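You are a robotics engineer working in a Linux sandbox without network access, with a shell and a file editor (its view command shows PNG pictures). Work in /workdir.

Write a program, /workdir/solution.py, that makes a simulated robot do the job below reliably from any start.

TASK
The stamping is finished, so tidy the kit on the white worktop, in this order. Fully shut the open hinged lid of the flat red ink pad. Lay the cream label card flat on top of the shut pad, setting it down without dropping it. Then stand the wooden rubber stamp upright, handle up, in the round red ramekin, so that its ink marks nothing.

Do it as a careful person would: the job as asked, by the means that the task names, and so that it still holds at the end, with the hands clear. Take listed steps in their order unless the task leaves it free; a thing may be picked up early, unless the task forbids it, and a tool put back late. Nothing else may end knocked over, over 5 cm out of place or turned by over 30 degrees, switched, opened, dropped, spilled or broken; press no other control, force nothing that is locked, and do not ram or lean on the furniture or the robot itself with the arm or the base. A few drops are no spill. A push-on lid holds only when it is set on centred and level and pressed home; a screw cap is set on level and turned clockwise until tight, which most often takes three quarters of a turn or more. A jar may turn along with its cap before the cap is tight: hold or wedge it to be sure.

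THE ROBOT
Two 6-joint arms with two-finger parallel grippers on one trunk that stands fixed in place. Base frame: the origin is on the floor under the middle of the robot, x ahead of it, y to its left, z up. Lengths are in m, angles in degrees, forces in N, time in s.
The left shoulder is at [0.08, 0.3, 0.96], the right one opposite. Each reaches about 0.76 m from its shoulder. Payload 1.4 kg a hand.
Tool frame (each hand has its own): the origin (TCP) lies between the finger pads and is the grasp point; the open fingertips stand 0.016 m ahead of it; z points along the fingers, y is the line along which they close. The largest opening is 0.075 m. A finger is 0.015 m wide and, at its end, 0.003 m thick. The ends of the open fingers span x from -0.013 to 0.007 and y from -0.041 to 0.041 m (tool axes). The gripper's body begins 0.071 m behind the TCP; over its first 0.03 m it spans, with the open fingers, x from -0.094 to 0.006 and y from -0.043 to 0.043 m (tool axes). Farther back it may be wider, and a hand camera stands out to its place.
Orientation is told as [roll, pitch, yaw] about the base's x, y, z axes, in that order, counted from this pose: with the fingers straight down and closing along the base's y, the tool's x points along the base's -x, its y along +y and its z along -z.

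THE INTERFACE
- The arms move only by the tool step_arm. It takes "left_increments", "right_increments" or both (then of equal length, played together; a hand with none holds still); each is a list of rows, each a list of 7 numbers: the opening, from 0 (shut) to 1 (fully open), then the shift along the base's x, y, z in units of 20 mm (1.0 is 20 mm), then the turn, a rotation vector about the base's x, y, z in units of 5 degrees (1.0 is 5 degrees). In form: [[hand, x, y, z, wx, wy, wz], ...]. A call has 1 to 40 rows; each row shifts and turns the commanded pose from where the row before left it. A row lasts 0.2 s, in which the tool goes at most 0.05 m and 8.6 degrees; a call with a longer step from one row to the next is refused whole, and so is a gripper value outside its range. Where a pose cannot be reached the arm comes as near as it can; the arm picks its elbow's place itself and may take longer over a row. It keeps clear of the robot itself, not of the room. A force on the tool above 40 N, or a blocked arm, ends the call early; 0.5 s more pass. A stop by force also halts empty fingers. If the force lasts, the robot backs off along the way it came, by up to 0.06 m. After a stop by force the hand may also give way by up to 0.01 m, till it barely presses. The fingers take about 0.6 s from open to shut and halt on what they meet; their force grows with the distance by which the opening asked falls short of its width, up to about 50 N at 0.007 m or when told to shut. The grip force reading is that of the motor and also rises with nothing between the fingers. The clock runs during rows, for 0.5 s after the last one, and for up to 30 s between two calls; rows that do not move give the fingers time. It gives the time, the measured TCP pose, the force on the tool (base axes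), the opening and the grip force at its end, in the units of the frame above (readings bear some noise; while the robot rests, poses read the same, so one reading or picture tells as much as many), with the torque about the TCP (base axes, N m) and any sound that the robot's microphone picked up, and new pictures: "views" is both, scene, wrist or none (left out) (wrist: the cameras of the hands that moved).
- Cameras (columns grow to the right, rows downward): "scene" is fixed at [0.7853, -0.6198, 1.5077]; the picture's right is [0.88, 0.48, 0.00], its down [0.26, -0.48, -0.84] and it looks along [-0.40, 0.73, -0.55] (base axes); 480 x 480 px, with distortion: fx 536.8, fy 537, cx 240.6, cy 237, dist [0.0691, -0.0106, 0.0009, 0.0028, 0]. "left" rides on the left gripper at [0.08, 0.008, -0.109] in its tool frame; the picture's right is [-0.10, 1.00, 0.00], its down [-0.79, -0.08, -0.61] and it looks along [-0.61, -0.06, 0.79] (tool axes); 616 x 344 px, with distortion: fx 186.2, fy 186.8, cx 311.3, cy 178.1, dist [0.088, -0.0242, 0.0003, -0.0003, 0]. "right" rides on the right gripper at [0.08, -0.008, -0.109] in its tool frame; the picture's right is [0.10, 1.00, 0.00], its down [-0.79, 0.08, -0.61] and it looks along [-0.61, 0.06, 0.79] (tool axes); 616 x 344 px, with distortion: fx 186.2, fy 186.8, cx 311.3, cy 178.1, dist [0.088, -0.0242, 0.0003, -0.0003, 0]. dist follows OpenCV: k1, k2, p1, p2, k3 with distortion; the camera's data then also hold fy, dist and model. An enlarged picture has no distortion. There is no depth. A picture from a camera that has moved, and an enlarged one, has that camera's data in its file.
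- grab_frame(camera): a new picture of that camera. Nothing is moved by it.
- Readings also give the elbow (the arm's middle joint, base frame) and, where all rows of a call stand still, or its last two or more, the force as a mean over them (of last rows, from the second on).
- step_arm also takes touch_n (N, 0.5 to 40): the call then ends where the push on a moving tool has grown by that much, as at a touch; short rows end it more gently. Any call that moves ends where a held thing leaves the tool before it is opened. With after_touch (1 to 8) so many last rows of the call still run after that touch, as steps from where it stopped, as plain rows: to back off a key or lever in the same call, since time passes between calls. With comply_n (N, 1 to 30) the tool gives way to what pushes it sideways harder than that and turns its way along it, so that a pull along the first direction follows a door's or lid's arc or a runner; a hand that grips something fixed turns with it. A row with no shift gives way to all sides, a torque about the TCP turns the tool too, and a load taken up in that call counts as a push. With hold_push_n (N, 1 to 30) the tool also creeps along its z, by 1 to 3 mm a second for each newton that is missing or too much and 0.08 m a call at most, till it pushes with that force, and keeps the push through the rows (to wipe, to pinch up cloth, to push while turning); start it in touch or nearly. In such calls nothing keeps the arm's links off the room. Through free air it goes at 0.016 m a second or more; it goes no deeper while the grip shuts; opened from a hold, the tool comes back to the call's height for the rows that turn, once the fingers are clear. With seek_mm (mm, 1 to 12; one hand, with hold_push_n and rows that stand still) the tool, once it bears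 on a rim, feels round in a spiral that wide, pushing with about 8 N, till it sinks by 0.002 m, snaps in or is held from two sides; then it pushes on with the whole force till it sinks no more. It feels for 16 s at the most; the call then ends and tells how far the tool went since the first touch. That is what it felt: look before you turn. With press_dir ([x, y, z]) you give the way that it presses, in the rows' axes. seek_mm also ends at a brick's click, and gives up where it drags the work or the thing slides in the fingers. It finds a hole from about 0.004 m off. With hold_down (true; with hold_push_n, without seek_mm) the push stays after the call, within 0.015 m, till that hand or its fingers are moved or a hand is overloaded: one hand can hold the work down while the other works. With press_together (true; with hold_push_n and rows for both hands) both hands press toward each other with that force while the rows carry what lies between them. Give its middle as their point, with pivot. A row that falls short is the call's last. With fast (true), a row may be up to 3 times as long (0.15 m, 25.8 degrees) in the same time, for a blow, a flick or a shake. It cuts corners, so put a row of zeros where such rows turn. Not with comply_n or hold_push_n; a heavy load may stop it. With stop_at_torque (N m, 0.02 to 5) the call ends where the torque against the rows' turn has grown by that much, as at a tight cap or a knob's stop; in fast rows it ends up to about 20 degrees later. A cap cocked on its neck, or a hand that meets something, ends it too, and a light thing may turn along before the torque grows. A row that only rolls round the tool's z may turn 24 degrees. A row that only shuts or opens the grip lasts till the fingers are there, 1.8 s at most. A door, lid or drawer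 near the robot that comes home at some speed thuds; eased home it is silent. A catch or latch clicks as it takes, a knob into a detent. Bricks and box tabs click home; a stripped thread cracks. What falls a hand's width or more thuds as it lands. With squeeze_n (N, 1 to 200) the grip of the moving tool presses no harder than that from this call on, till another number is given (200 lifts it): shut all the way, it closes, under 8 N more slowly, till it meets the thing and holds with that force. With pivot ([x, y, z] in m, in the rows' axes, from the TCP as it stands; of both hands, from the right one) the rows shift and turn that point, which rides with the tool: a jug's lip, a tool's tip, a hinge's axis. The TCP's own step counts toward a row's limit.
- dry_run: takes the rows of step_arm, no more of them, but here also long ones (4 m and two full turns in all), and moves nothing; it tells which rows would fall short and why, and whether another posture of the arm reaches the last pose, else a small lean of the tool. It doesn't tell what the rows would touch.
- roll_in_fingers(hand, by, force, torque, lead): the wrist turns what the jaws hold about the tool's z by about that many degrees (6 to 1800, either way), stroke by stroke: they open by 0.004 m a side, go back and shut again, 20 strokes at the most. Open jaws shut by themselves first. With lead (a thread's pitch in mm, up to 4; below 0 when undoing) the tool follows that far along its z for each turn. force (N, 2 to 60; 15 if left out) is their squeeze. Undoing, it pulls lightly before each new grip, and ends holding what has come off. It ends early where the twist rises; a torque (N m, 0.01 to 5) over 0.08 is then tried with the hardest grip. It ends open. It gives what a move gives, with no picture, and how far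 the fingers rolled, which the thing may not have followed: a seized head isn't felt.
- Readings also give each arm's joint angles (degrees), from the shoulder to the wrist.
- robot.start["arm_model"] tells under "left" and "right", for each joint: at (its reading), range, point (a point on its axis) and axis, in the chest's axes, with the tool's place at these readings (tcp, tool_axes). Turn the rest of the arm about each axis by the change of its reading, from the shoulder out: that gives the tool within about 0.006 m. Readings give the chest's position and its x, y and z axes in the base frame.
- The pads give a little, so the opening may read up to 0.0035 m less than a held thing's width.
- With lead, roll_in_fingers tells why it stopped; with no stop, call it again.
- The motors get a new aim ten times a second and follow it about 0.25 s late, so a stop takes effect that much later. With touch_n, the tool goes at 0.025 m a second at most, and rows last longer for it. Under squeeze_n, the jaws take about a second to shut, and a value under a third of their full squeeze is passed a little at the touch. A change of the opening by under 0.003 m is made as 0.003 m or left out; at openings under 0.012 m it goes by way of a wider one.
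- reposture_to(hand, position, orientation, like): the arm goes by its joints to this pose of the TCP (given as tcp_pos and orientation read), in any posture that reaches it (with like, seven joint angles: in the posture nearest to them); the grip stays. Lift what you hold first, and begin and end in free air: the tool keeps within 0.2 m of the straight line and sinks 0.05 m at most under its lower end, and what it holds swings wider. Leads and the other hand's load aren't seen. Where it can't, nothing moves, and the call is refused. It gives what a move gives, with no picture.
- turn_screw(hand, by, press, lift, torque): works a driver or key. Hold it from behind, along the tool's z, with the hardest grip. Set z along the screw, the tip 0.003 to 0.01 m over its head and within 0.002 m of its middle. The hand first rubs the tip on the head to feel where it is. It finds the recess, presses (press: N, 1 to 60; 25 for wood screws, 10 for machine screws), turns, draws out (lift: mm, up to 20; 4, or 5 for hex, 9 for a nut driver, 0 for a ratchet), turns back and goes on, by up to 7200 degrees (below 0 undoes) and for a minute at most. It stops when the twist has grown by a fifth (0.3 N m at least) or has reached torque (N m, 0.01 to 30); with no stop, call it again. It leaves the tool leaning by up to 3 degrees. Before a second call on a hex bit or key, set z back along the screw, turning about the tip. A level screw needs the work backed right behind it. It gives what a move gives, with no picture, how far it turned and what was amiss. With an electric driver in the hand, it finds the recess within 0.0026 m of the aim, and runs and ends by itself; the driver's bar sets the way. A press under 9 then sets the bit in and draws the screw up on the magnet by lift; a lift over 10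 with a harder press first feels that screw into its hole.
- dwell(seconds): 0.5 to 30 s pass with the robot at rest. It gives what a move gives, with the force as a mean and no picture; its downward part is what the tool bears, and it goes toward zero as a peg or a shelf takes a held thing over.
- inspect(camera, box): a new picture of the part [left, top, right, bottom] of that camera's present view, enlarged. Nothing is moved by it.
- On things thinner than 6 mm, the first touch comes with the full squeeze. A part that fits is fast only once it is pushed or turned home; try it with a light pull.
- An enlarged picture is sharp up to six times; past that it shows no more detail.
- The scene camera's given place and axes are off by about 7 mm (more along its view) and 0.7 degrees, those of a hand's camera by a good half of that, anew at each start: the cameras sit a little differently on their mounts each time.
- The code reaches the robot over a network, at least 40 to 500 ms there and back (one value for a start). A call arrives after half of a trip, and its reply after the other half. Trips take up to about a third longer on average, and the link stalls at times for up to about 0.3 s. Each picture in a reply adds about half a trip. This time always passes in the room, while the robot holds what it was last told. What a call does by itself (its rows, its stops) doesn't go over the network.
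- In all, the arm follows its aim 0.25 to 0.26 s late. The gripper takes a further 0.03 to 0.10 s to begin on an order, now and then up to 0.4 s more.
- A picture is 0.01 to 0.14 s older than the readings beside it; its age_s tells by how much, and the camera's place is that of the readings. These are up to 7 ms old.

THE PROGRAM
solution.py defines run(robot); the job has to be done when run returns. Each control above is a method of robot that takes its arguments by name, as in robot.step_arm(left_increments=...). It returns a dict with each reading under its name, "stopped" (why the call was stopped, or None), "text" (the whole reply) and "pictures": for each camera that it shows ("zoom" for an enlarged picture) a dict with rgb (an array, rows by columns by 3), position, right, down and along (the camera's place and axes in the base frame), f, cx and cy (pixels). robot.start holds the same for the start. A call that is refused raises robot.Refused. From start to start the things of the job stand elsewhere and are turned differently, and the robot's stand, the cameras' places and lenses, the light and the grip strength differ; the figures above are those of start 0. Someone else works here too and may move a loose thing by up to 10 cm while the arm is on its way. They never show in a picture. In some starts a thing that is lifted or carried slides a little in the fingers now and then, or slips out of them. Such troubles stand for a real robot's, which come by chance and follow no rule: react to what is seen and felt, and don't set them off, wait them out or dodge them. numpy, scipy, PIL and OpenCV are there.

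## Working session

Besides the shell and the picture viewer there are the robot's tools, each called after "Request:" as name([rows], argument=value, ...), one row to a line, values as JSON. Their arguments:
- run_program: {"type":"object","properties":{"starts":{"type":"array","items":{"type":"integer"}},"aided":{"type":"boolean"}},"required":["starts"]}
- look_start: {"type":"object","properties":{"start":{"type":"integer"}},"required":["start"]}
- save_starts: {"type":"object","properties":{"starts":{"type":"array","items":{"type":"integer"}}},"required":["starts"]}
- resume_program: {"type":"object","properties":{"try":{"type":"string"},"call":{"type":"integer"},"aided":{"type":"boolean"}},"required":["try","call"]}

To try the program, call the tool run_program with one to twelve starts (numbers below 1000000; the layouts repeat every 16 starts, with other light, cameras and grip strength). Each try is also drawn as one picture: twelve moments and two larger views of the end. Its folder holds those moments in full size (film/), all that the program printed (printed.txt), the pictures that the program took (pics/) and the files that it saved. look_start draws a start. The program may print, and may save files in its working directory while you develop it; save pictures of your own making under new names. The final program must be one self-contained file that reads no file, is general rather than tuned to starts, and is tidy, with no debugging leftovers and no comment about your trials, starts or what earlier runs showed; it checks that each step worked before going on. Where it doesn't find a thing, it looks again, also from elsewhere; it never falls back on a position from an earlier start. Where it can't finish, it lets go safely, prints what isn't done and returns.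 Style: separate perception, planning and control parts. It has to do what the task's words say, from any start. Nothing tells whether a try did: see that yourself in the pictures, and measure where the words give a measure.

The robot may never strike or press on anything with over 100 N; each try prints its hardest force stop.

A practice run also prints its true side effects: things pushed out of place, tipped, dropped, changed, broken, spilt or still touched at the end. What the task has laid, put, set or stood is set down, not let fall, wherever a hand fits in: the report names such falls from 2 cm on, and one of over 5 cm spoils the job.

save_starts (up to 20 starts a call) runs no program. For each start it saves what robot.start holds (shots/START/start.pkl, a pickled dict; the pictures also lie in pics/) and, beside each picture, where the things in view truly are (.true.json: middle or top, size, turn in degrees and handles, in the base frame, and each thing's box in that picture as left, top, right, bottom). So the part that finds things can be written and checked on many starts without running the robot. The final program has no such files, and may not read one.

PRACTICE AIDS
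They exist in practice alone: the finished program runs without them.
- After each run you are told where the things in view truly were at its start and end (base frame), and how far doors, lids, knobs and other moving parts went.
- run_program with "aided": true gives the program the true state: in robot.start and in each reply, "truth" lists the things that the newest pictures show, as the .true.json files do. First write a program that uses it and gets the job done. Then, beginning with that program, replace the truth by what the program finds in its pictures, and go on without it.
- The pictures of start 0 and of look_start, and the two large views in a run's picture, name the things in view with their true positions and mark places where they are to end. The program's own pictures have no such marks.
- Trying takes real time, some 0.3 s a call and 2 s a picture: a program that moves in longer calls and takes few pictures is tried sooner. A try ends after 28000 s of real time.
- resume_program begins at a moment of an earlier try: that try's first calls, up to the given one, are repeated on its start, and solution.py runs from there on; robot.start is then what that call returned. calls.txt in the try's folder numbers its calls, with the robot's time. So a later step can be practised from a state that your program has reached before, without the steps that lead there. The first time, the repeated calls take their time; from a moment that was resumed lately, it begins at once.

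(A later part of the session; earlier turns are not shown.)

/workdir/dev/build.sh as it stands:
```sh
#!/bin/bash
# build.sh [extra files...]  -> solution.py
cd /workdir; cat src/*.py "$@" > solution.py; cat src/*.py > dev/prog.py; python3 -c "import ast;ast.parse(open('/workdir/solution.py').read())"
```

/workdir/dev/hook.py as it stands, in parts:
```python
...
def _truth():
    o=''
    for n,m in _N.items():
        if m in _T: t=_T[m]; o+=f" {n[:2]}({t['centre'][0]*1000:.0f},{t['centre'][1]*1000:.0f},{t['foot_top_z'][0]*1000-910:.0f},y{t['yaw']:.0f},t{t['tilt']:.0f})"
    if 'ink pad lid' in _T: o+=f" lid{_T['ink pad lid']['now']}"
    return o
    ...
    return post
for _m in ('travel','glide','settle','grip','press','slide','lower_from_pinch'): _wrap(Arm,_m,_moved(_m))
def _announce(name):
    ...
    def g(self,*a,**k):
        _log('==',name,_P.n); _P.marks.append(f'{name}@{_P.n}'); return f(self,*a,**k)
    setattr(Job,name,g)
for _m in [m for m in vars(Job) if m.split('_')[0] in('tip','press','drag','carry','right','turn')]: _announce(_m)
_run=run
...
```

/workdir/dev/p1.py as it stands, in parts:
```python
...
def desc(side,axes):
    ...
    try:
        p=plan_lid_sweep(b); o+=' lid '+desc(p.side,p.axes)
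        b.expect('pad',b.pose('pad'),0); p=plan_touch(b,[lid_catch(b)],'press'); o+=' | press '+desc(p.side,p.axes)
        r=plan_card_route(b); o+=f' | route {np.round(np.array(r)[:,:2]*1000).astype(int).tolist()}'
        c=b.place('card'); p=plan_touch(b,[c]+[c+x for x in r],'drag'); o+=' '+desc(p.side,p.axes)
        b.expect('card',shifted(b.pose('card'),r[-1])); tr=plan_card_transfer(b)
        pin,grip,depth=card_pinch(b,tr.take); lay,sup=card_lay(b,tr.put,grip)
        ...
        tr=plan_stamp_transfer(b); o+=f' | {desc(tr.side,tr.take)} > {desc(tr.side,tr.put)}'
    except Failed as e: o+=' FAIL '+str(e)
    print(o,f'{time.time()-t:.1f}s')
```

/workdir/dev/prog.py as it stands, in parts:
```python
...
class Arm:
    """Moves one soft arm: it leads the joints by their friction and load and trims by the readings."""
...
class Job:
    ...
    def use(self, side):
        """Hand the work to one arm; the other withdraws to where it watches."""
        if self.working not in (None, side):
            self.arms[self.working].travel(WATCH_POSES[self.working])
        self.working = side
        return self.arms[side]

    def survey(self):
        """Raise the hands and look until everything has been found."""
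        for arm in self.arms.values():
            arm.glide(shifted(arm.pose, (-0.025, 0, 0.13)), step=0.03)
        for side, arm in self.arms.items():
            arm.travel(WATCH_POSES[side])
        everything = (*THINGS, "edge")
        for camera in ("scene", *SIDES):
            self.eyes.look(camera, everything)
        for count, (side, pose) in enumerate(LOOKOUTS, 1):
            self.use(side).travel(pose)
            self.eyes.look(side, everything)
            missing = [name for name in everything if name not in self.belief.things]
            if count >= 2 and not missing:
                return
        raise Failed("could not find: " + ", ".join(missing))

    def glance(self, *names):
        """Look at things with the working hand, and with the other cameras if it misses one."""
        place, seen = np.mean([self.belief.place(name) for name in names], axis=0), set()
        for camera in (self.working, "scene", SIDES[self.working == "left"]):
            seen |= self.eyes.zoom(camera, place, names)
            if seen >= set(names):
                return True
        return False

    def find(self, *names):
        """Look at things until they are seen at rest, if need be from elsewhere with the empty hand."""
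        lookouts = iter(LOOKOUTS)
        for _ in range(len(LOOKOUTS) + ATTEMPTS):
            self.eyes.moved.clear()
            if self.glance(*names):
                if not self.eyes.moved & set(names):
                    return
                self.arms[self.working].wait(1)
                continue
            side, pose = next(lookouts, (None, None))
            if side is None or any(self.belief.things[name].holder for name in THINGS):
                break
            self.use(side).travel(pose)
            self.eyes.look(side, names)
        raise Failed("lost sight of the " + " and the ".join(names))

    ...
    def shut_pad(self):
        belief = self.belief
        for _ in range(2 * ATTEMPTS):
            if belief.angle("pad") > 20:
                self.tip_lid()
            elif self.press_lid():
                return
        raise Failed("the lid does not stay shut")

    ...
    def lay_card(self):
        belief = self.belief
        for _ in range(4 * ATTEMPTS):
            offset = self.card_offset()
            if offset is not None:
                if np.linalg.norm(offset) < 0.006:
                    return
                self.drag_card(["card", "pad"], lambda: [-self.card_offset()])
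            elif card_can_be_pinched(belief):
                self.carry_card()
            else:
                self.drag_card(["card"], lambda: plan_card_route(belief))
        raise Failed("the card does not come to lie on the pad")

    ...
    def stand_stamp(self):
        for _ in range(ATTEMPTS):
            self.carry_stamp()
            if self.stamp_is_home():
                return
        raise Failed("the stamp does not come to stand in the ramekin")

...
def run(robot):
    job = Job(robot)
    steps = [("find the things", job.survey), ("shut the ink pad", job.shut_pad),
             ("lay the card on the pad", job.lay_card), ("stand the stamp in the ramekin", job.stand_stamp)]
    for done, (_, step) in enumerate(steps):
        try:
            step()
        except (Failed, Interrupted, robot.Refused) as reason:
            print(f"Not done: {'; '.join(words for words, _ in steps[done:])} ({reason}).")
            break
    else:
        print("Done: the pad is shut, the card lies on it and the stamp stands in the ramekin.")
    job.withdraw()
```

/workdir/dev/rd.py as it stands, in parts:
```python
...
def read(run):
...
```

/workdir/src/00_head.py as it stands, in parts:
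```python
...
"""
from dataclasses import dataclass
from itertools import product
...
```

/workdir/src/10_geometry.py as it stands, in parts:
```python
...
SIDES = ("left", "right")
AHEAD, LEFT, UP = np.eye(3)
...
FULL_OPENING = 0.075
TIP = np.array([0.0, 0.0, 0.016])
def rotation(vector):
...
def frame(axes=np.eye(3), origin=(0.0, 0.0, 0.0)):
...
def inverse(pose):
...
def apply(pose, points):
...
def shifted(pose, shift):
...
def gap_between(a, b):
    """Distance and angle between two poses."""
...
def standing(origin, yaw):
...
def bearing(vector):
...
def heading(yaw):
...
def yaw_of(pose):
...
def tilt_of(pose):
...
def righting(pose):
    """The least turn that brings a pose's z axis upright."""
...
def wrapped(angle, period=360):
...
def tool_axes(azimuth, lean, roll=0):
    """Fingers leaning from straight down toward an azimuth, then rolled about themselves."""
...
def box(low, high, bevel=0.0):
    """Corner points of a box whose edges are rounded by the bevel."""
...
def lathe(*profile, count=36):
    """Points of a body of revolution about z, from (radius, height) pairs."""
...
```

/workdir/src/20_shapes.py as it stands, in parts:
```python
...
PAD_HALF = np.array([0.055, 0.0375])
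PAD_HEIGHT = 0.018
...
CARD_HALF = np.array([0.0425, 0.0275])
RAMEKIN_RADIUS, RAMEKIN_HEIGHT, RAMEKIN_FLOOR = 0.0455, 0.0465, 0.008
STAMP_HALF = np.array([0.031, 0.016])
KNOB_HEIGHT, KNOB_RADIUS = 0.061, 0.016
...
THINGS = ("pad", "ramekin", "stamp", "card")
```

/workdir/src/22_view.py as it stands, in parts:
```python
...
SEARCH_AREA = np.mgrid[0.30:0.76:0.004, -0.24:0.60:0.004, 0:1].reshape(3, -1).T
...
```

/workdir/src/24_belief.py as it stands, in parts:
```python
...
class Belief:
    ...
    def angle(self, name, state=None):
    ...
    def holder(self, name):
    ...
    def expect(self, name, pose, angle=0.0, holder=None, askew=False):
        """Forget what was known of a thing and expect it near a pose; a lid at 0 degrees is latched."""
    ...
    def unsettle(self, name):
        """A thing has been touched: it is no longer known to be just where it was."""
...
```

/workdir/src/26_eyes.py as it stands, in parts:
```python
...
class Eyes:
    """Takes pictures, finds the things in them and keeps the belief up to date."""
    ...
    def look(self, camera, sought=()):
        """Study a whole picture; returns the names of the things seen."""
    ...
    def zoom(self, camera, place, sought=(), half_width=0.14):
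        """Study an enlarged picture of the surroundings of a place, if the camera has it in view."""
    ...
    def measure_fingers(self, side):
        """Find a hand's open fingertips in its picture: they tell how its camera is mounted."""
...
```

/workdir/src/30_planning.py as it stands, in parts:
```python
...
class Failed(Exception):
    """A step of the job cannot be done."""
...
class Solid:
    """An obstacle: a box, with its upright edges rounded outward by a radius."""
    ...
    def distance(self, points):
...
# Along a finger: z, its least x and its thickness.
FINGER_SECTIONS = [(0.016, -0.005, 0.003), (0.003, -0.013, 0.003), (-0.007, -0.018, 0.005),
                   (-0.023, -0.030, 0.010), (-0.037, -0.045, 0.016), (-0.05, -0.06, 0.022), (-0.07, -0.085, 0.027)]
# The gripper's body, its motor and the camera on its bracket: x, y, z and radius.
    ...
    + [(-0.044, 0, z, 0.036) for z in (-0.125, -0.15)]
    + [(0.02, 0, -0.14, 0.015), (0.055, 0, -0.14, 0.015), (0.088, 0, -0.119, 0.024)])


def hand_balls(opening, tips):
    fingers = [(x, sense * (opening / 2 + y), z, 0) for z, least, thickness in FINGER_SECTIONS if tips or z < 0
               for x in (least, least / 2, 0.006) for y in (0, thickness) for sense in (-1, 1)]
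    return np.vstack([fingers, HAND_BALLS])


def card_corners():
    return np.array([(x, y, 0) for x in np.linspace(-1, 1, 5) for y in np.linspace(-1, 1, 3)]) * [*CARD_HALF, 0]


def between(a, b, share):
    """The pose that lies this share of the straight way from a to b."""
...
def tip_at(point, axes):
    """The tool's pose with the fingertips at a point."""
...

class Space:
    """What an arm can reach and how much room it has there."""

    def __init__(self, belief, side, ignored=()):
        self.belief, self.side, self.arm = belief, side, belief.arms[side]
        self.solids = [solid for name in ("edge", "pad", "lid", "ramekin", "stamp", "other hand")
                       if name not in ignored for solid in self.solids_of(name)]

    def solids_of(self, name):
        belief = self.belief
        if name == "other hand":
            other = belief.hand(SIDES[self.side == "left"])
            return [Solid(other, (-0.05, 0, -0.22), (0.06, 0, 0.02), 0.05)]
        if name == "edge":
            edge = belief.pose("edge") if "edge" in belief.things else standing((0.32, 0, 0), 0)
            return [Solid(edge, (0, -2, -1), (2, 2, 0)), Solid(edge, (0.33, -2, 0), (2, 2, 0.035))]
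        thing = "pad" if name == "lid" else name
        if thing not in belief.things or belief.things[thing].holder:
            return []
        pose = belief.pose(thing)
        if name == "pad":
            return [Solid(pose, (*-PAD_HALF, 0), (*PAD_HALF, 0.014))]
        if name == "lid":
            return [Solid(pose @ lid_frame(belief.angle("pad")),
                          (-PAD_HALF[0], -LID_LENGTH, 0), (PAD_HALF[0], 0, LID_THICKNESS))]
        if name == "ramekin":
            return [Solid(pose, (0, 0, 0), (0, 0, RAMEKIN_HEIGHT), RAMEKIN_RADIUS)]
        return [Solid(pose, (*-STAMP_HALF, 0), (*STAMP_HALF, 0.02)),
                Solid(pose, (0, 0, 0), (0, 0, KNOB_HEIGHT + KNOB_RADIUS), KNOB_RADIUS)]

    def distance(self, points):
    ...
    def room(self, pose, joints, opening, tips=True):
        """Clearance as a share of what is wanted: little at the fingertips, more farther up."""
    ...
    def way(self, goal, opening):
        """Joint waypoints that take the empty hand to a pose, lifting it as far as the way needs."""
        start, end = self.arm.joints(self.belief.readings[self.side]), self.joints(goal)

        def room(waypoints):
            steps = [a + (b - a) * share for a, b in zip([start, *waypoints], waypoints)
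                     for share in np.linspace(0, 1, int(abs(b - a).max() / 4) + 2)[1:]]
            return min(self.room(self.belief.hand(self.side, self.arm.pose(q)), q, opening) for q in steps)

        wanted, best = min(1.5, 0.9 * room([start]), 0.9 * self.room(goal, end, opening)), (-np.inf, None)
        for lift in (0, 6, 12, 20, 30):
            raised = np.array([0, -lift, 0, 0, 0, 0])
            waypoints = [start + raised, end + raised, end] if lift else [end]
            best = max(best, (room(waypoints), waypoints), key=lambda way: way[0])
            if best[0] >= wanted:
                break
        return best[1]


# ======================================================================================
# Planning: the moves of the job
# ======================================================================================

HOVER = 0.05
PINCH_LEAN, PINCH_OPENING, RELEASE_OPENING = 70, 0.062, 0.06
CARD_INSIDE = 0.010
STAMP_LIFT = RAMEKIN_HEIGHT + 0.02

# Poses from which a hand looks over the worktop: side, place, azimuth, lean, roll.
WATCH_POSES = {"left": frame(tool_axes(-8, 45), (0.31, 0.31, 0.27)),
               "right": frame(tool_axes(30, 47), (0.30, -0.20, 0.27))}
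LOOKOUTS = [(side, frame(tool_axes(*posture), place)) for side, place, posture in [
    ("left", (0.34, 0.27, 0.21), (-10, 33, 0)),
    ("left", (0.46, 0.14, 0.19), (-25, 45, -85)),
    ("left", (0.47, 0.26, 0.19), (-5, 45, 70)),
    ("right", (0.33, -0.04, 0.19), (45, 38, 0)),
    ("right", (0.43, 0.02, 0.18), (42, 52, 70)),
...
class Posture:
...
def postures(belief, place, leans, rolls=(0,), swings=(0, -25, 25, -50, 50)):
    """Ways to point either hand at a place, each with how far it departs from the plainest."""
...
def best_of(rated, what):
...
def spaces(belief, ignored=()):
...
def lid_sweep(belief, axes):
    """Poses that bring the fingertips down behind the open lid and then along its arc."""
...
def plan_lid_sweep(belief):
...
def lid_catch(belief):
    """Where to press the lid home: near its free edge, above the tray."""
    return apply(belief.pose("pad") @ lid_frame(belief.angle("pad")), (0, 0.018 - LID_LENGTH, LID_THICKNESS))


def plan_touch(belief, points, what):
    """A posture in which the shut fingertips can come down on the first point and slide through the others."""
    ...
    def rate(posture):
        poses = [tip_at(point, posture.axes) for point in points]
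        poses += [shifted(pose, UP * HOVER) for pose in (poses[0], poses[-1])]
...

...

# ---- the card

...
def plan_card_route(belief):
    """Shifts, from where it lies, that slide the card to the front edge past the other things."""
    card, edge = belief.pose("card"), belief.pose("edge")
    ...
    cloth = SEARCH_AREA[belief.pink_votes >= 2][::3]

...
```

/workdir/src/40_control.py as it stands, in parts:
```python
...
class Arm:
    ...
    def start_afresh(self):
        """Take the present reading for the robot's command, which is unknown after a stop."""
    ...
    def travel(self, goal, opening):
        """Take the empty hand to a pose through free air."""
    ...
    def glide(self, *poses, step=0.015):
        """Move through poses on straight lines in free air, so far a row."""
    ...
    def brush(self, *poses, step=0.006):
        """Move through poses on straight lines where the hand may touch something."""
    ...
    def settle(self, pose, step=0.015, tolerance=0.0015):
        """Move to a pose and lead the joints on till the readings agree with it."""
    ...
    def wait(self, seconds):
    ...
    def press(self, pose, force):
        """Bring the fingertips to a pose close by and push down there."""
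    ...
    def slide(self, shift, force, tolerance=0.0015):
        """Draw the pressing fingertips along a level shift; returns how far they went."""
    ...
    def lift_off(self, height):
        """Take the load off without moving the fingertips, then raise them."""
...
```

```bash
cd /workdir && python3 - <<'EOF'
s=open('src/30_planning.py').read()
def rep(a,b):
    global s
    assert s.count(a)==1,a
    s=s.replace(a,b)
rep('''FINGER_SECTIONS = [(0.016, -0.005, 0.003), (0.003, -0.013, 0.003), (-0.007, -0.018, 0.005),
                   (-0.023, -0.030, 0.010), (-0.037, -0.045, 0.016), (-0.05, -0.06, 0.022), (-0.07, -0.085, 0.027)]''',
'''FINGER_SECTIONS = [(0.0167, -0.006, 0.003), (0.010, -0.011, 0.004), (0.003, -0.015, 0.005), (-0.007, -0.021, 0.007),
                   (-0.023, -0.032, 0.010), (-0.037, -0.045, 0.016), (-0.05, -0.06, 0.022), (-0.07, -0.085, 0.027)]''')
rep('''def card_corners():
    return np.array([(x, y, 0) for x in np.linspace(-1, 1, 5) for y in np.linspace(-1, 1, 3)]) * [*CARD_HALF, 0]
''','''FINGERTIPS = hand_balls(0, True)[hand_balls(0, True)[:, 2] > -0.01, :3]
BULK = {"card": np.array([(x, y, 0) for x in np.linspace(-1, 1, 5) for y in (-1, 0, 1)]) * [*CARD_HALF, 0],
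        "stamp": np.vstack([box((*-STAMP_HALF, 0), (*STAMP_HALF, 0.017)), lathe((KNOB_RADIUS, 0.066), count=8)])}
''')
rep('''class Space:''','''def touching(point, axes):
    """The tool's pose with the lowest part of the shut fingertips at a point."""
    tips = FINGERTIPS @ axes.T
    lowest = tips[:, 2].min()
    return frame(axes, point - (*tips[tips[:, 2] < lowest + 0.001, :2].mean(0), lowest))


class Space:''')
rep("        if thing not in belief.things or belief.things[thing].holder:","        if thing not in belief.things or belief.holder(thing):")
rep('''        return best[1]

''','''        return best[1]

    def way_with(self, load, grip, start, goal):
        """The lowest poses above start and goal between which a held thing can be carried, or None."""
        bulk, (opening, clearance) = apply(grip, BULK[load]), CARRYING[load]
        for height in np.arange(0.031, 0.125, 0.0125):
            ends = [shifted(pose, UP * (height - apply(pose, bulk)[:, 2].min())) for pose in (start, goal)]
            way = [between(*ends, share) for share in np.linspace(0, 1, 11)]
            if (self.distance(np.vstack([apply(pose, bulk) for pose in way])).min() > clearance
                    and self.ease(way, opening) > 0.6):
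                return ends
        return None

''')
rep('''def hand_balls(opening, tips):''','''# For each load: the opening that holds it and the clearance that it is carried with.
CARRYING = {"card": (0.001, 0.012), "stamp": (0.03, 0.02)}


def hand_balls(opening, tips):''')
s=s.replace("0.024)])\n\n\n# For each load","0.024)])\n# For each load")
rep('''PINCH_LEAN, PINCH_OPENING, RELEASE_OPENING = 70, 0.062, 0.06
CARD_INSIDE = 0.010
STAMP_LIFT = RAMEKIN_HEIGHT + 0.02
''','''PINCH_LEAN, PINCH_OPENING = 70, 0.062
LAY_LEANS = (55, 62, 70)
CARD_INSIDE = 0.008
CARD_LEEWAY = np.array([0.017, 0.014])
''')
rep("poses = [tip_at(point, posture.axes) for point in points]","poses = [touching(point, posture.axes) for point in points]")
s=s[:s.index("# ---- the card")]+'''# ---- the card on the worktop

def card_inside_edge(belief):
    """How far the card's middle lies within the worktop's front edge, and how far it juts out."""
    card = inverse(belief.pose("edge")) @ belief.pose("card")
    return card[0, 3], -apply(card, BULK["card"])[:, 0].min()


def card_can_be_pinched(belief):
    inside, overhang = card_inside_edge(belief)
    return inside < CARD_INSIDE + 0.003 + max(0, (overhang + inside - 0.033) / 2)


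def card_touch(belief):
    """Where to press on the card so that the worktop still bears the finger at its edge."""
    return belief.place("card") + AHEAD * 0.012 + UP * 0.001


def plan_card_route(belief):
    """Shifts, from where it lies, that slide the card to the front edge past the other things."""
    card, edge = belief.pose("card"), belief.pose("edge")
    outward = (CARD_INSIDE - card_inside_edge(belief)[0]) * edge[:3, 0]
    space, corners = Space(belief, "left", ("edge", "other hand")), apply(card, BULK["card"])
    cloth = SEARCH_AREA[belief.pink_votes >= 2][::3]

    def clearance(shift):
        to_cloth = np.linalg.norm(corners[:, None] + shift - cloth, axis=2).min(initial=1) - 0.018
        return min(space.distance(corners + shift).min(), to_cloth, 0.02)

    def rate(route):
        gaps = [clearance(a + (b - a) * share) for a, b in zip([0 * outward, *route], route)
                for share in np.linspace(0, 1, 9)[1:]]
        length = np.linalg.norm(np.diff([0 * outward, *route], axis=0), axis=1).sum()
        return min(gaps) + np.mean(gaps) - 0.1 * length

    routes = [[outward]]
    for aside in np.outer([0.015, 0.03, 0.05, 0.075, 0.1, 0.13], [-1, 1]).ravel():
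        routes += [[outward + aside * edge[:3, 1]], [aside * edge[:3, 1], outward + aside * edge[:3, 1]]]
    return max(routes if np.linalg.norm(outward) > 0.015 else routes[:1], key=rate)


def level(axes):
    """The level direction in which the fingers point."""
    return heading(bearing(axes[:, 2]))


def card_pinch(belief, axes):
    """The tool's pose to pinch the card's overhang, the card's pose in the shut fingers and its depth in them.

    The fingers slope, so the rising lower one lifts the card's near end while its far end stays down.
    """
    card, edge, forward = belief.pose("card"), belief.pose("edge"), level(axes)
    inside, slope = card_inside_edge(belief)[0], np.radians(90 - PINCH_LEAN)
    near = (CARD_HALF / np.maximum(abs(forward @ card[:3, :2]), 1e-6)).min()
    far = (BULK["card"] @ card[:3, :3].T @ forward).max()
    skew = forward @ edge[:3, 0]
    depth = min(0.02, near - 0.012, near - (inside + 0.0045 + 0.006 * np.sqrt(1 - skew**2)) / skew)
    tip_height = (far + near - depth) * np.sin(slope)
    tip = card[:3, 3] + forward * (depth - near + tip_height * np.tan(slope)) + UP * tip_height
    lifted = rotation(np.cross(UP, forward) * (90 - PINCH_LEAN)) @ card[:3, :3]
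    pose = tip_at(tip, axes)
    return pose, inverse(pose) @ frame(lifted, tip + axes[:, 2] * (near - depth)), depth


def card_drawn_in(belief, pinch):
    """The pinching tool's pose, moved over the worktop as far as the things there allow."""
    space = Space(belief, "left", ("edge", "other hand"))
    free = space.distance(apply(belief.pose("card"), BULK["card"])).min()
    return shifted(pinch, level(pinch[:3, :3]) * np.clip(free - 0.01, 0, 0.03))


def plan_card_pinch(belief):
    """A posture to pinch the card in, such that the same hand can carry it to the pad and lay it well."""
    space, rated = spaces(belief), []
    for side, roll, azimuth in product(SIDES, (-90, 90), (0, -15, 15, -30, 30)):
        axes = tool_axes(azimuth, PINCH_LEAN, roll)
        pinch, grip, depth = card_pinch(belief, axes)
        taking = space[side].ease([pinch, shifted(pinch, -level(axes) * 0.03)], PINCH_OPENING, tips=False)
        if depth > 0.009 and taking > 0:
            putting = best_put(space[side], "card", grip, pinch)[0]
            merit = min(taking, 1.4) + putting + min(depth / 0.018, 1) - abs(azimuth) / 100
            rated.append((merit, Posture(side, axes)))
    return best_of(rated, "carry the card to the pad")


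# ---- the card on the pad

def card_lay(axes, grip, place):
    """Poses that lay the held card with its middle on a place, and the opening at the second.

    At the first the card's far end touches down. At the second the lower fingertip, and the card's
    near end with it, has sunk to just above the surface.
    """
    held = frame(axes) @ grip
    corners = apply(held, BULK["card"])
    foot, flatten = corners[corners[:, 2].argmin()], righting(held)
    origin = place - foot - flatten @ (held[:3, 3] - foot)
    sunk = origin + foot + flatten @ (axes @ TIP - foot) + UP * 0.005 - level(axes) * 0.003
    downward = -axes[:, 1] * np.sign(axes[2, 1])
    opening = min(0.06, 2 * (sunk - origin - axes @ TIP) @ downward)
    return frame(axes, origin), tip_at(sunk - downward * opening / 2, axes), opening


def lid_top(belief):
    return belief.place("pad") + UP * PAD_HEIGHT


def card_release(belief, sunk, opening):
    """Poses that draw the lower finger from under the card, past the pad's rim, down and away."""
    back, pad = -level(sunk[:3, :3]), Solid(belief.pose("pad"), (*-PAD_HALF, -1), (*PAD_HALF, 1))
    tips = apply(sunk, hand_balls(opening, True)[:, :3])
    tips = tips[tips[:, 2] < PAD_HEIGHT + 0.015]
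    way = next(way for way in np.arange(0.016, 0.2, 0.002) if pad.distance(tips + back * way).min() > 0.003)
    dipped = shifted(sunk, back * (way + 0.004) - UP * 0.014)
    return [shifted(sunk, back * way), dipped, shifted(dipped, back * 0.015),
            shifted(dipped, back * 0.02 + UP * HOVER)]


def card_puts(space, grip, start):
    """Axes to lay the held card with, rated by reach, room, steepness and how it lines up with the pad."""
    belief = space.belief
    roll = max((-90, 90), key=lambda roll: tool_axes(0, PINCH_LEAN, roll)[2, 1] * start[2, 1])
    for lean, azimuth in product(LAY_LEANS, range(-80, 81, 10)):
        axes = tool_axes(azimuth, lean, roll)
        lay, sunk, opening = card_lay(axes, grip, lid_top(belief))
        ease = space.ease([lay], 0, tips=False)
        if ease > 0:
            ease = min(ease, space.ease([sunk, *card_release(belief, sunk, opening)[1:]], opening, tips=False))
            lying = frame(righting(lay @ grip)) @ lay @ grip
            askew = abs(wrapped(yaw_of(lying) - yaw_of(belief.pose("pad")), 180))
            yield min(ease, 1.5) - askew / 60 - (lean - LAY_LEANS[0]) / 30, lay


def card_off_centre(belief):
    """Where the card's middle lies along and across the lid, or None if it does not lie on it."""
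    offset = apply(inverse(belief.pose("pad")), belief.place("card"))
    on_lid = offset[2] > 0.8 * PAD_HEIGHT and (abs(offset[:2]) < PAD_HALF).all()
    return offset[:2] if on_lid and not belief.holder("card") else None


def card_nudge(belief, axes):
    """Poses between which the shut fingertips push the card's jutting edge back over the lid."""
    pad, offset = belief.pose("pad"), card_off_centre(belief)
    axis = np.argmax(abs(offset) - CARD_LEEWAY)
    outward = pad[:3, axis] * np.sign(offset[axis])
    extent = (BULK["card"] @ belief.pose("card")[:3, :3].T @ outward).max()
    near = (CARD_HALF / np.maximum(abs(outward @ belief.pose("card")[:3, :2]), 1e-6)).min()
    pose = touching(belief.place("card") - UP * 0.008, axes)
    tips = apply(pose, FINGERTIPS)
    front = ((tips[tips[:, 2] < PAD_HEIGHT + 0.002] - pad[:3, 3]) @ outward).min()
    ends = abs(offset[axis]) + extent + 0.008, max(PAD_HALF[axis] + 0.001, near)
    return [shifted(pose, outward * (end - front)) for end in ends]


def plan_card_nudge(belief):
    space = spaces(belief)

    def rate(posture):
        start, end = card_nudge(belief, posture.axes)
        return space[posture.side].ease([shifted(start, UP * HOVER), start, end], 0, tips=False)

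    return best_of(((rate(posture) - cost, posture)
                    for posture, cost in postures(belief, belief.place("card"), (40, 30, 50, 60), (0, -60, 60))),
                   "push the card to the middle of the pad")


# ---- the stamp

def stamp_grasp(belief, axes):
    """The tool's pose with the knob between the pads, a little high so that it has room to sag."""
    knob = apply(belief.pose("stamp"), UP * KNOB_HEIGHT)
    return frame(axes, knob - UP * 0.004 * (knob[2] > 0.04))


def stamp_set(axes, grip, place):
    """The tool's pose, turned as little as need be from the axes, with the held stamp standing on a place."""
    axes = righting(frame(axes) @ grip) @ axes
    return frame(axes, place - axes @ grip[:3, 3])


def ramekin_floor(belief):
    return belief.place("ramekin") + UP * RAMEKIN_FLOOR


def stamp_puts(space, grip, start):
    """Poses to stand the held stamp in the ramekin with, rated by reach and room."""
    floor = ramekin_floor(space.belief)
    axes = stamp_set(start[:3, :3], grip, floor)[:3, :3]
    for swing in (0, -25, 25, -50, 50):
        turn = bearing(floor - space.arm.foot) + swing - bearing(axes[:, 2])
        down = stamp_set(rotation(UP * turn) @ axes, grip, floor)
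        yield space.ease([down, stamp_released(down)], 0.05, tips=False) - abs(swing) / 150, down


def stamp_released(pose):
    return shifted(pose, UP * 0.015 - pose[:3, 2] * 0.06)


def plan_stamp_grasp(belief):
    space, rated = spaces(belief, ("stamp",)), []
    for posture, cost in postures(belief, belief.place("stamp"), (45, 35, 55, 62)):
        grasp = stamp_grasp(belief, posture.axes)
        taking = space[posture.side].ease([grasp, shifted(grasp, -grasp[:3, 2] * 0.06)], FULL_OPENING)
        if taking > 0:
            putting = best_put(space[posture.side], "stamp", inverse(grasp) @ belief.pose("stamp"), grasp)[0]
            rated.append((min(taking, putting) - cost, posture))
    return best_of(rated, "move the stamp into the ramekin")


# ---- carrying

def best_put(space, load, grip, start):
    """The rating of the best pose to put a held thing down with, that pose and the way to it."""
    puts = (card_puts if load == "card" else stamp_puts)(space, grip, start)
    for rating, goal in sorted(puts, key=lambda put: -put[0])[:6]:
        way = space.way_with(load, grip, start, goal) if rating > -np.inf else None
        if way:
            return rating, goal, way
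    return -np.inf, None, None


'''
open('src/30_planning.py','w').write(s)
EOF
cat > src/50_job.py <<'EOF'
# ======================================================================================
# The job
# ======================================================================================

ATTEMPTS = 4
PRESS_FORCES = (3, 6, 9, 12, 16, 20, 25, 30)
DRAG_FORCE = 3.5
STAMP_SQUEEZE = 30
LEAST_WIDTH = {"card": 0.0002, "stamp": 0.012}


class Job:
    def __init__(self, robot):
        self.eyes = Eyes(robot)
        self.belief = self.eyes.belief
        self.arms = {side: Arm(robot, self.belief, side) for side in SIDES}
        self.arm = self.arms["left"]
        self.taken_from = None

    @property
    def idle_side(self):
        return SIDES[self.arm.side == "left"]

    @property
    def load(self):
        return next((name for name in BULK if self.belief.holder(name)), None)

    def use(self, side):
        """Hand the work to one arm; the other withdraws to where it watches."""
        if side != self.arm.side:
            self.withdraw()
            self.arm = self.arms[side]
        return self.arm

    def withdraw(self):
        self.arm.travel(WATCH_POSES[self.arm.side], FULL_OPENING)

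    def persist(self, step, done, tries, complaint):
        """Repeat a step till it has had its effect, getting clear after each move that was stopped."""
        for _ in range(tries):
            if done():
                return
            try:
                step()
            except Interrupted as reason:
                print(f"A move was stopped: {reason}")
                self.get_clear()
        if not done():
            raise Failed(complaint)

    def get_clear(self):
        with suppress(Interrupted):
            self.arm.lift_off(0.02)
        self.arm.start_afresh()
        if self.load:
            self.still_holds()

    # ---- looking

    def survey(self):
        """Raise the hands and look until everything has been found."""
        for arm in self.arms.values():
            arm.glide(shifted(arm.pose, (-0.025, 0, 0.13)), step=0.03)
        for side, arm in self.arms.items():
            arm.travel(WATCH_POSES[side], FULL_OPENING)
            self.eyes.measure_fingers(side)
        everything = (*THINGS, "edge")
        for camera in ("scene", *SIDES):
            self.eyes.look(camera, everything)
        for count, (side, pose) in enumerate(LOOKOUTS, 1):
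            self.use(side).travel(pose, FULL_OPENING)
            self.eyes.measure_fingers(side)
            self.eyes.look(side, everything)
            missing = [name for name in everything if name not in self.belief.things]
            if count >= 2 and not missing:
                return
        raise Failed("could not find: " + ", ".join(missing))

    def overview(self):
        """Refresh where everything stands, with the cameras that are not at work."""
        self.eyes.look("scene")
        self.eyes.zoom(self.idle_side, np.mean([self.belief.place(name) for name in THINGS], axis=0), half_width=0.2)

    def glance(self, *names):
        """Look at things with the working hand, and with the other cameras if it misses one."""
        place, seen = np.mean([self.belief.place(name) for name in names], axis=0), set()
        for camera in (self.arm.side, "scene", self.idle_side):
            seen |= self.eyes.zoom(camera, place, names)
            if seen >= set(names):
                return True
        return False

    def find(self, *names):
        """Look at things until they are seen at rest, if need be from elsewhere."""
        lookouts = iter(LOOKOUTS)
        for _ in range(len(LOOKOUTS) + ATTEMPTS):
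            self.eyes.moved.clear()
            if self.glance(*names):
                if not self.eyes.moved & set(names):
                    return
                self.arm.wait(1)
                continue
            side, pose = next(lookouts, (None, None))
            if side is None:
                break
            if self.load:
                self.arm.glide(shifted(self.arm.pose, UP * 0.02 - level(self.arm.pose[:3, :3]) * 0.01))
            else:
                self.use(side).travel(pose, FULL_OPENING)
            self.eyes.look(self.arm.side, names)
        raise Failed("lost sight of the " + " and the ".join(names))

    def approach(self, names, plan, hover, opening):
        """Plan, take the hand to the plan's hover pose and look; gives no posture if things were elsewhere."""
        self.overview()
        posture = plan()
        goal = hover(posture.axes)
        self.use(posture.side).travel(goal, opening)
        before = [self.belief.pose(name) for name in names]
        self.find(*names)
        changes = [gap_between(pose, self.belief.pose(name)) for name, pose in zip(names, before)]
        changes.append(gap_between(self.arm.pose, goal))
        return posture.axes if (np.array(changes) < (0.015, 10)).all() and self.arm.side == posture.side else None

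    # ---- carrying

    def take(self, name, pose):
        """Note that the fingers have shut on a thing; tells whether they did."""
        self.taken_from = self.belief.place(name) * (1, 1, 0)
        self.belief.expect(name, pose, holder=self.arm.side)
        return self.still_holds()

    def still_holds(self):
        """Tell by the fingers' width whether the load is there; if it is not, find where it lies."""
        name, arm = self.load, self.arm
        if arm.width > LEAST_WIDTH[name]:
            return True
        pose = self.belief.pose(name)
        print(f"The {name} is not in the fingers.")
        self.belief.expect(name, standing((*pose[:2, 3], 0), yaw_of(pose)))
        arm.grip(0.045, squeeze_n=200)
        arm.glide(shifted(arm.pose, -arm.pose[:3, 2] * 0.045), shifted(arm.pose, UP * 0.04 - arm.pose[:3, 2] * 0.06))
        self.find(name)
        return False

    def bring(self, target, start):
        """Carry the load to above its target and look; gives the pose to put it down with, unless things changed."""
        belief, name = self.belief, self.load
        _, goal, way = best_put(Space(belief, self.arm.side), name, belief.grip(name), start)
        if way is None:
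            raise Failed(f"the hand has not the reach and the room to bring the {name} to the {target}")
        self.arm.glide(way[0], step=0.008)
        self.arm.glide(way[1])
        if not self.still_holds():
            return None
        before = belief.place(target)
        self.find(target)
        return goal if np.linalg.norm(belief.place(target) - before) < 0.015 else None

    def let_go(self):
        """Put the load back down where it was taken from."""
        belief, arm, name = self.belief, self.arm, self.load
        axes, grip = arm.pose[:3, :3], belief.grip(name)
        if name == "card":
            down, sunk, opening = card_lay(axes, grip, self.taken_from + AHEAD * 0.03)
        else:
            down = sunk = stamp_set(axes, grip, self.taken_from)
            opening = 0.055
        arm.glide(*Space(belief, arm.side).way_with(name, grip, arm.pose, down) or [arm.pose])
        arm.settle(down, step=0.006)
        belief.expect(name, belief.pose(name))
        arm.grip(opening, rows=8, toward=sunk, squeeze_n=200)
        away = shifted(sunk, -level(axes) * 0.04)
        arm.glide(away, shifted(away, UP * HOVER), step=0.008)

    # ---- step 1: the lid

    def pad_is_shut(self):
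        return self.belief.things["pad"].angle == 0

    def shut_pad(self):
        self.persist(lambda: self.tip_lid() if self.belief.angle("pad") > 20 else self.press_lid(),
                     self.pad_is_shut, 3 * ATTEMPTS, "the lid does not stay shut")

    def tip_lid(self):
        """Push the lid from behind until it falls."""
        belief = self.belief
        axes = self.approach(["pad"], lambda: plan_lid_sweep(belief), lambda axes: lid_sweep(belief, axes)[0], 0)
        if axes is None:
            return
        _, first, *arc = lid_sweep(belief, axes)
        self.arm.glide(first)
        self.arm.brush(*arc)
        self.arm.glide(shifted(arc[-1], UP * 0.03))
        belief.expect("pad", belief.pose("pad"), 4)
        self.find("pad")

    def press_lid(self):
        """Press the lid harder and harder until its catch clicks, and see that it is then down."""
        belief = self.belief
        axes = self.approach(["pad"], lambda: plan_touch(belief, [lid_catch(belief)], "press the lid"),
                             lambda axes: touching(lid_catch(belief) + UP * HOVER, axes), 0)
        if axes is None or belief.angle("pad") > 20:
            return
        self.arm.settle(touching(lid_catch(belief) + UP * 0.005, axes), tolerance=0.0025)
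        for force in PRESS_FORCES:
            self.arm.press(touching(lid_catch(belief) - UP * 0.001, axes), force)
            if self.arm.clicked:
                break
        self.arm.lift_off(HOVER)
        belief.expect("pad", belief.pose("pad"), 1)
        self.find("pad")
        if belief.angle("pad") < (5 if self.arm.clicked else 1.8):
            belief.expect("pad", belief.pose("pad"), 0)
        self.arm.clicked = False

    # ---- step 2: the card

    def card_is_laid(self, leeway=CARD_LEEWAY):
        offset = card_off_centre(self.belief)
        return offset is not None and (abs(offset) < leeway).all()

    def lay_card(self):
        nudges = []

        def step():
            if self.load:
                self.put_card(self.arm.pose)
            elif card_off_centre(self.belief) is not None:
                nudges.append(self.nudge_card())
            elif card_can_be_pinched(self.belief):
                self.pinch_card()
            else:
                self.drag_card()

        self.persist(step, lambda: self.card_is_laid(CARD_LEEWAY + 0.003 * len(nudges)),
                     6 * ATTEMPTS, "the card does not come to lie on the pad")

    def drag_card(self):
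        """Slide the card under the shut fingertips toward the worktop's edge."""
        belief = self.belief

        def plan():
            spots = [card_touch(belief) + shift for shift in (0, *plan_card_route(belief))]
            return plan_touch(belief, spots, "slide the card")

        axes = self.approach(["card"], plan, lambda axes: touching(card_touch(belief) + UP * HOVER, axes), 0)
        if axes is None:
            return
        self.arm.settle(touching(card_touch(belief) + UP * 0.005, axes), tolerance=0.0025)
        self.arm.press(touching(card_touch(belief), axes), DRAG_FORCE)
        gone = np.zeros(3)
        for shift in plan_card_route(belief):
            gone += self.arm.slide(shift - gone, DRAG_FORCE)
        self.arm.lift_off(HOVER)
        belief.expect("card", shifted(belief.pose("card"), gone))
        self.find("card")

    def pinch_card(self):
        """Take the card by its overhang."""
        belief = self.belief
        axes = self.approach(
            ["card"], lambda: plan_card_pinch(belief),
            lambda axes: shifted(card_pinch(belief, axes)[0], UP * 0.07 - level(axes) * 0.03), PINCH_OPENING)
        if axes is None or not card_can_be_pinched(belief):
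            return
        pinch, grip, _ = card_pinch(belief, axes)
        drawn_in = card_drawn_in(belief, pinch)
        self.arm.glide(shifted(pinch, -level(axes) * 0.025))
        self.arm.settle(shifted(pinch, -level(axes) * 0.008), step=0.008, tolerance=0.0025)
        self.arm.settle(pinch, step=0.004)
        self.arm.grip(0, rows=8)
        if self.take("card", self.arm.pose @ grip):
            self.put_card(drawn_in)

    def put_card(self, start):
        """Set the card's far end on the lid, lower its near end on the opening finger and draw that away."""
        belief, arm = self.belief, self.arm
        goal = self.bring("pad", start)
        if goal is None:
            return
        belief.unsettle("card")
        for camera in ("scene", self.idle_side):
            self.eyes.zoom(camera, belief.place("card"), ["card"], half_width=0.1)
        lay, sunk, opening = card_lay(goal[:3, :3], belief.grip("card"), lid_top(belief))
        arm.settle(shifted(lay, UP * 0.006), step=0.008, tolerance=0.002)
        arm.glide(lay, step=0.003)
        card = frame(righting(belief.pose("card"))) @ belief.pose("card")
        belief.expect("card", standing(lid_top(belief), yaw_of(card)))
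        arm.grip(opening, rows=10, toward=sunk)
        arm.brush(*card_release(belief, sunk, opening), step=0.005)
        self.find("card", "pad")

    def nudge_card(self):
        """Push a card that juts out over the lid's rim back onto it."""
        belief = self.belief
        axes = self.approach(["card", "pad"], lambda: plan_card_nudge(belief),
                             lambda axes: shifted(card_nudge(belief, axes)[0], UP * HOVER), 0)
        if axes is None or card_off_centre(belief) is None or self.card_is_laid():
            return
        start, end = card_nudge(belief, axes)
        self.arm.settle(start, step=0.01)
        self.arm.brush(end, step=0.003)
        self.arm.glide(start, shifted(start, UP * HOVER), step=0.01)
        belief.expect("card", shifted(belief.pose("card"), 0.6 * (end - start)[:3, 3]))
        self.find("card", "pad")

    # ---- step 3: the stamp

    def stamp_is_home(self):
        stamp = self.belief.pose("stamp")
        offset = stamp[:3, 3] - ramekin_floor(self.belief)
        return not self.load and np.linalg.norm(offset) < 0.016 and tilt_of(stamp) < 10

    def stand_stamp(self):
        self.persist(lambda: self.put_stamp() if self.load else self.grasp_stamp(),
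                     self.stamp_is_home, 4 * ATTEMPTS, "the stamp does not come to stand in the ramekin")

    def grasp_stamp(self):
        """Take the stamp by its knob."""
        belief = self.belief

        def short_of(axes, distance):
            return shifted(stamp_grasp(belief, axes), -axes[:, 2] * distance)

        axes = self.approach(["stamp"], lambda: plan_stamp_grasp(belief),
                             lambda axes: short_of(axes, 0.065), FULL_OPENING)
        if axes is None:
            return
        self.arm.settle(short_of(axes, 0.012), step=0.01, tolerance=0.003)
        self.eyes.moved.clear()
        if not self.glance("stamp") or "stamp" in self.eyes.moved:
            self.arm.glide(short_of(axes, 0.065))
            return
        self.arm.settle(short_of(axes, 0), step=0.006)
        self.arm.grip(0.04)
        self.arm.grip(0, rows=4, squeeze_n=STAMP_SQUEEZE)
        self.take("stamp", belief.pose("stamp"))

    def put_stamp(self):
        """Lower the stamp into the ramekin by stages, centring it by sight at each, and let go."""
        belief, arm = self.belief, self.arm
        goal = self.bring("ramekin", arm.pose)
        if goal is None:
            return

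        def above(height):
            return stamp_set(goal[:3, :3], belief.grip("stamp"), ramekin_floor(belief) + UP * height)

        for height in (0.052, 0.043, 0.022, 0.008):
            for _ in range(3):
                arm.settle(above(height), step=0.008, tolerance=0.002)
                if not self.still_holds():
                    return
                belief.unsettle("stamp")
                self.eyes.zoom(arm.side, belief.place("stamp"), ["stamp", "ramekin"], half_width=0.1)
                if np.linalg.norm((above(height) - arm.pose)[:2, 3]) < 0.003:
                    break
        arm.brush(above(-0.002), step=0.003)
        belief.expect("stamp", standing((*belief.place("stamp")[:2], RAMEKIN_FLOOR), yaw_of(belief.pose("stamp"))),
                      askew=True)
        arm.grip(0.055, rows=4, squeeze_n=200)
        arm.glide(stamp_released(arm.pose), step=0.01)
        self.find("stamp", "ramekin")

    # ---- the end

    def review(self):
        """Withdraw and look at the result; redo what has not held."""
        for _ in range(ATTEMPTS):
            self.withdraw()
            self.overview()
            self.find("pad", "card")
            self.find("stamp", "ramekin")
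            if self.card_is_laid(CARD_LEEWAY + 0.009) and self.stamp_is_home():
                return self.withdraw()
            self.lay_card()
            self.stand_stamp()
        raise Failed("the things do not stay where they were put")

    def give_up(self):
        with suppress(Interrupted):
            if self.load:
                self.let_go()
            self.withdraw()


def run(robot):
    job = Job(robot)
    steps = [("find the things", job.survey), ("shut the ink pad", job.shut_pad),
             ("lay the card on the pad", job.lay_card), ("stand the stamp in the ramekin", job.stand_stamp),
             ("see that it all holds", job.review)]
    for done, (_, step) in enumerate(steps):
        try:
            step()
        except (Failed, Interrupted, robot.Refused) as reason:
            print(f"Not done: {'; '.join(words for words, _ in steps[done:])} ({reason}).")
            return job.give_up()
    print("Done: the pad is shut, the card lies on it and the stamp stands in the ramekin.")
EOF
sed -i 's/^from dataclasses/from contextlib import suppress\nfrom dataclasses/' src/00_head.py
python3 - <<'EOF'
s=open('/workdir/dev/hook.py').read()
s=s.replace("('travel','glide','settle','grip','press','slide','lower_from_pinch')","('travel','glide','brush','settle','grip','press','slide')")
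s=s.replace("in('tip','press','drag','carry','right','turn')","in('tip','press','drag','pinch','put','nudge','grasp','review','let','turn','get')")
s=s.replace("{t['foot_top_z'][0]*1000-910:.0f},y","{(t['foot_top_z'][0] if n!='card' else t['centre'][2]-.0005)*1000-910:.0f},y")
s=s.replace("_P.marks.append(f'{name}@{_P.n}')","_P.marks.append(f'{name.split(chr(95))[0]}{_P.n}')")
open('/workdir/dev/hook.py','w').write(s)
s=open('/workdir/dev/p1.py').read()
a=s.index("        b.expect('card',shifted"); b=s.index("    except Failed")
s=s[:a]+'''        b.expect('card',shifted(b.pose('card'),r[-1]+AHEAD*.002)); p=plan_card_pinch(b)
        pin,grip,depth=card_pinch(b,p.axes); sc,lay,way=best_put(Space(b,p.side),'card',grip,card_drawn_in(b,pin))
        o+=f' | {desc(p.side,p.axes)} > {desc(p.side,lay[:3,:3])} {sc:.1f} h{way[1][2,3]*1000:.0f} d{depth*1000:.0f} o{card_lay(lay[:3,:3],grip,lid_top(b))[2]*1000:.0f} ask{wrapped(yaw_of(lay@grip)-yaw_of(b.pose("pad")),180):.0f}'
        p=plan_stamp_grasp(b); g=stamp_grasp(b,p.axes); sc,lay,way=best_put(Space(b,p.side,('stamp',)),'stamp',inverse(g)@b.pose('stamp'),g); o+=f' | {desc(p.side,p.axes)} > {desc(p.side,lay[:3,:3])} {sc:.1f} h{way[1][2,3]*1000:.0f}'
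'''+s[b:]
s=s.replace("o+=' lid '+desc(p.side,p.axes)","").replace("; o+=' | press '+desc(p.side,p.axes)","").replace("; o+=f' | route {np.round(np.array(r)[:,:2]*1000).astype(int).tolist()}'","")
open('/workdir/dev/p1.py','w').write(s)
EOF
dev/build.sh dev/hook.py; python3 dev/p1.py | tail -16
```

```text
 0 l az-34 l40 r0 | l az-15 l70 r-90 > l az10 l55 r-90 1.4 h108 d20 o60 ask-11 | l az-7 l45 r0 > l az-1 l45 r0 2.0 h126 3.5s
 1 l az-27 l40 r0 | l az0 l70 r-90 > l az-40 l55 r-90 1.4 h81 d20 o60 ask2 | l az-4 l45 r0 > l az6 l45 r0 2.0 h126 3.3s
 2 l az-39 l40 r0 | l az0 l70 r-90 > l az20 l55 r-90 1.4 h67 d13 o48 ask-3 | l az10 l45 r0 > l az-1 l45 r0 2.0 h126 4.4s
 3 r az32 l40 r0 | l az0 l70 r-90 > l az10 l55 r-90 1.5 h68 d13 o50 ask-1 | l az8 l45 r0 > l az3 l45 r0 2.0 h126 4.6s
 4 l az-42 l40 r0 | r az-15 l70 r90 > r az50 l55 r90 1.1 h81 d20 o60 ask-18 | l az13 l45 r0 > l az5 l45 r0 2.0 h126 4.3s
 5 l az-32 l40 r0 | r az0 l70 r90 > r az60 l55 r90 1.3 h86 d20 o60 ask-17 | l az0 l45 r0 > l az17 l45 r0 2.0 h126 4.1s
 6 r az32 l40 r0 | l az0 l70 r-90 > l az-20 l55 r-90 1.4 h67 d13 o49 ask5 | l az-2 l45 r0 > l az-2 l45 r0 2.0 h126 3.6s
 7 l az-33 l40 r0 | l az30 l70 r-90 > l az-50 l55 r-90 1.3 h86 d20 o60 ask1 | l az4 l45 r0 > l az2 l45 r0 2.0 h126 4.5s
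 8 l az-29 l40 r0 | l az0 l70 r-90 > l az60 l55 r-90 1.5 h70 d14 o56 ask-4 | l az32 l45 r0 > l az24 l45 r0 2.0 h126 2.5s
 9 l az-39 l40 r0 | l az15 l70 r-90 > l az-10 l55 r-90 1.2 h84 d20 o60 ask23 | l az-18 l45 r0 > l az1 l45 r0 2.0 h126 3.4s
10 l az-34 l40 r0 | l az-15 l70 r90 > l az-60 l55 r90 1.5 h102 d19 o60 ask3 | l az-17 l45 r0 > l az12 l45 r0 2.0 h126 3.3s
11 r az33 l40 r0 | r az-15 l70 r90 > r az70 l55 r90 1.1 h93 d20 o60 ask-19 | l az-4 l45 r0 > l az-3 l45 r0 2.0 h126 4.1s
12 l az-41 l40 r0 | r az-15 l70 r90 > r az40 l55 r90 0.9 h77 d17 o60 ask-40 | l az7 l45 r0 > l az-9 l45 r0 2.0 h126 3.5s
13 l az-5 l40 r0 | r az0 l70 r90 > r az50 l55 r90 1.4 h75 d18 o60 ask-9 | l az13 l45 r0 > l az3 l45 r0 2.0 h126 3.0s
14 r az32 l40 r0 | l az0 l70 r-90 > l az-40 l55 r-90 1.5 h83 d20 o60 ask8 | l az1 l45 r0 > l az-8 l45 r0 2.0 h126 4.3s
15 l az-44 l40 r0 | l az0 l70 r-90 > l az-30 l55 r-90 1.5 h68 d13 o51 ask1 | l az6 l45 r0 > l az-1 l45 r0 2.0 h126 4.0s
```

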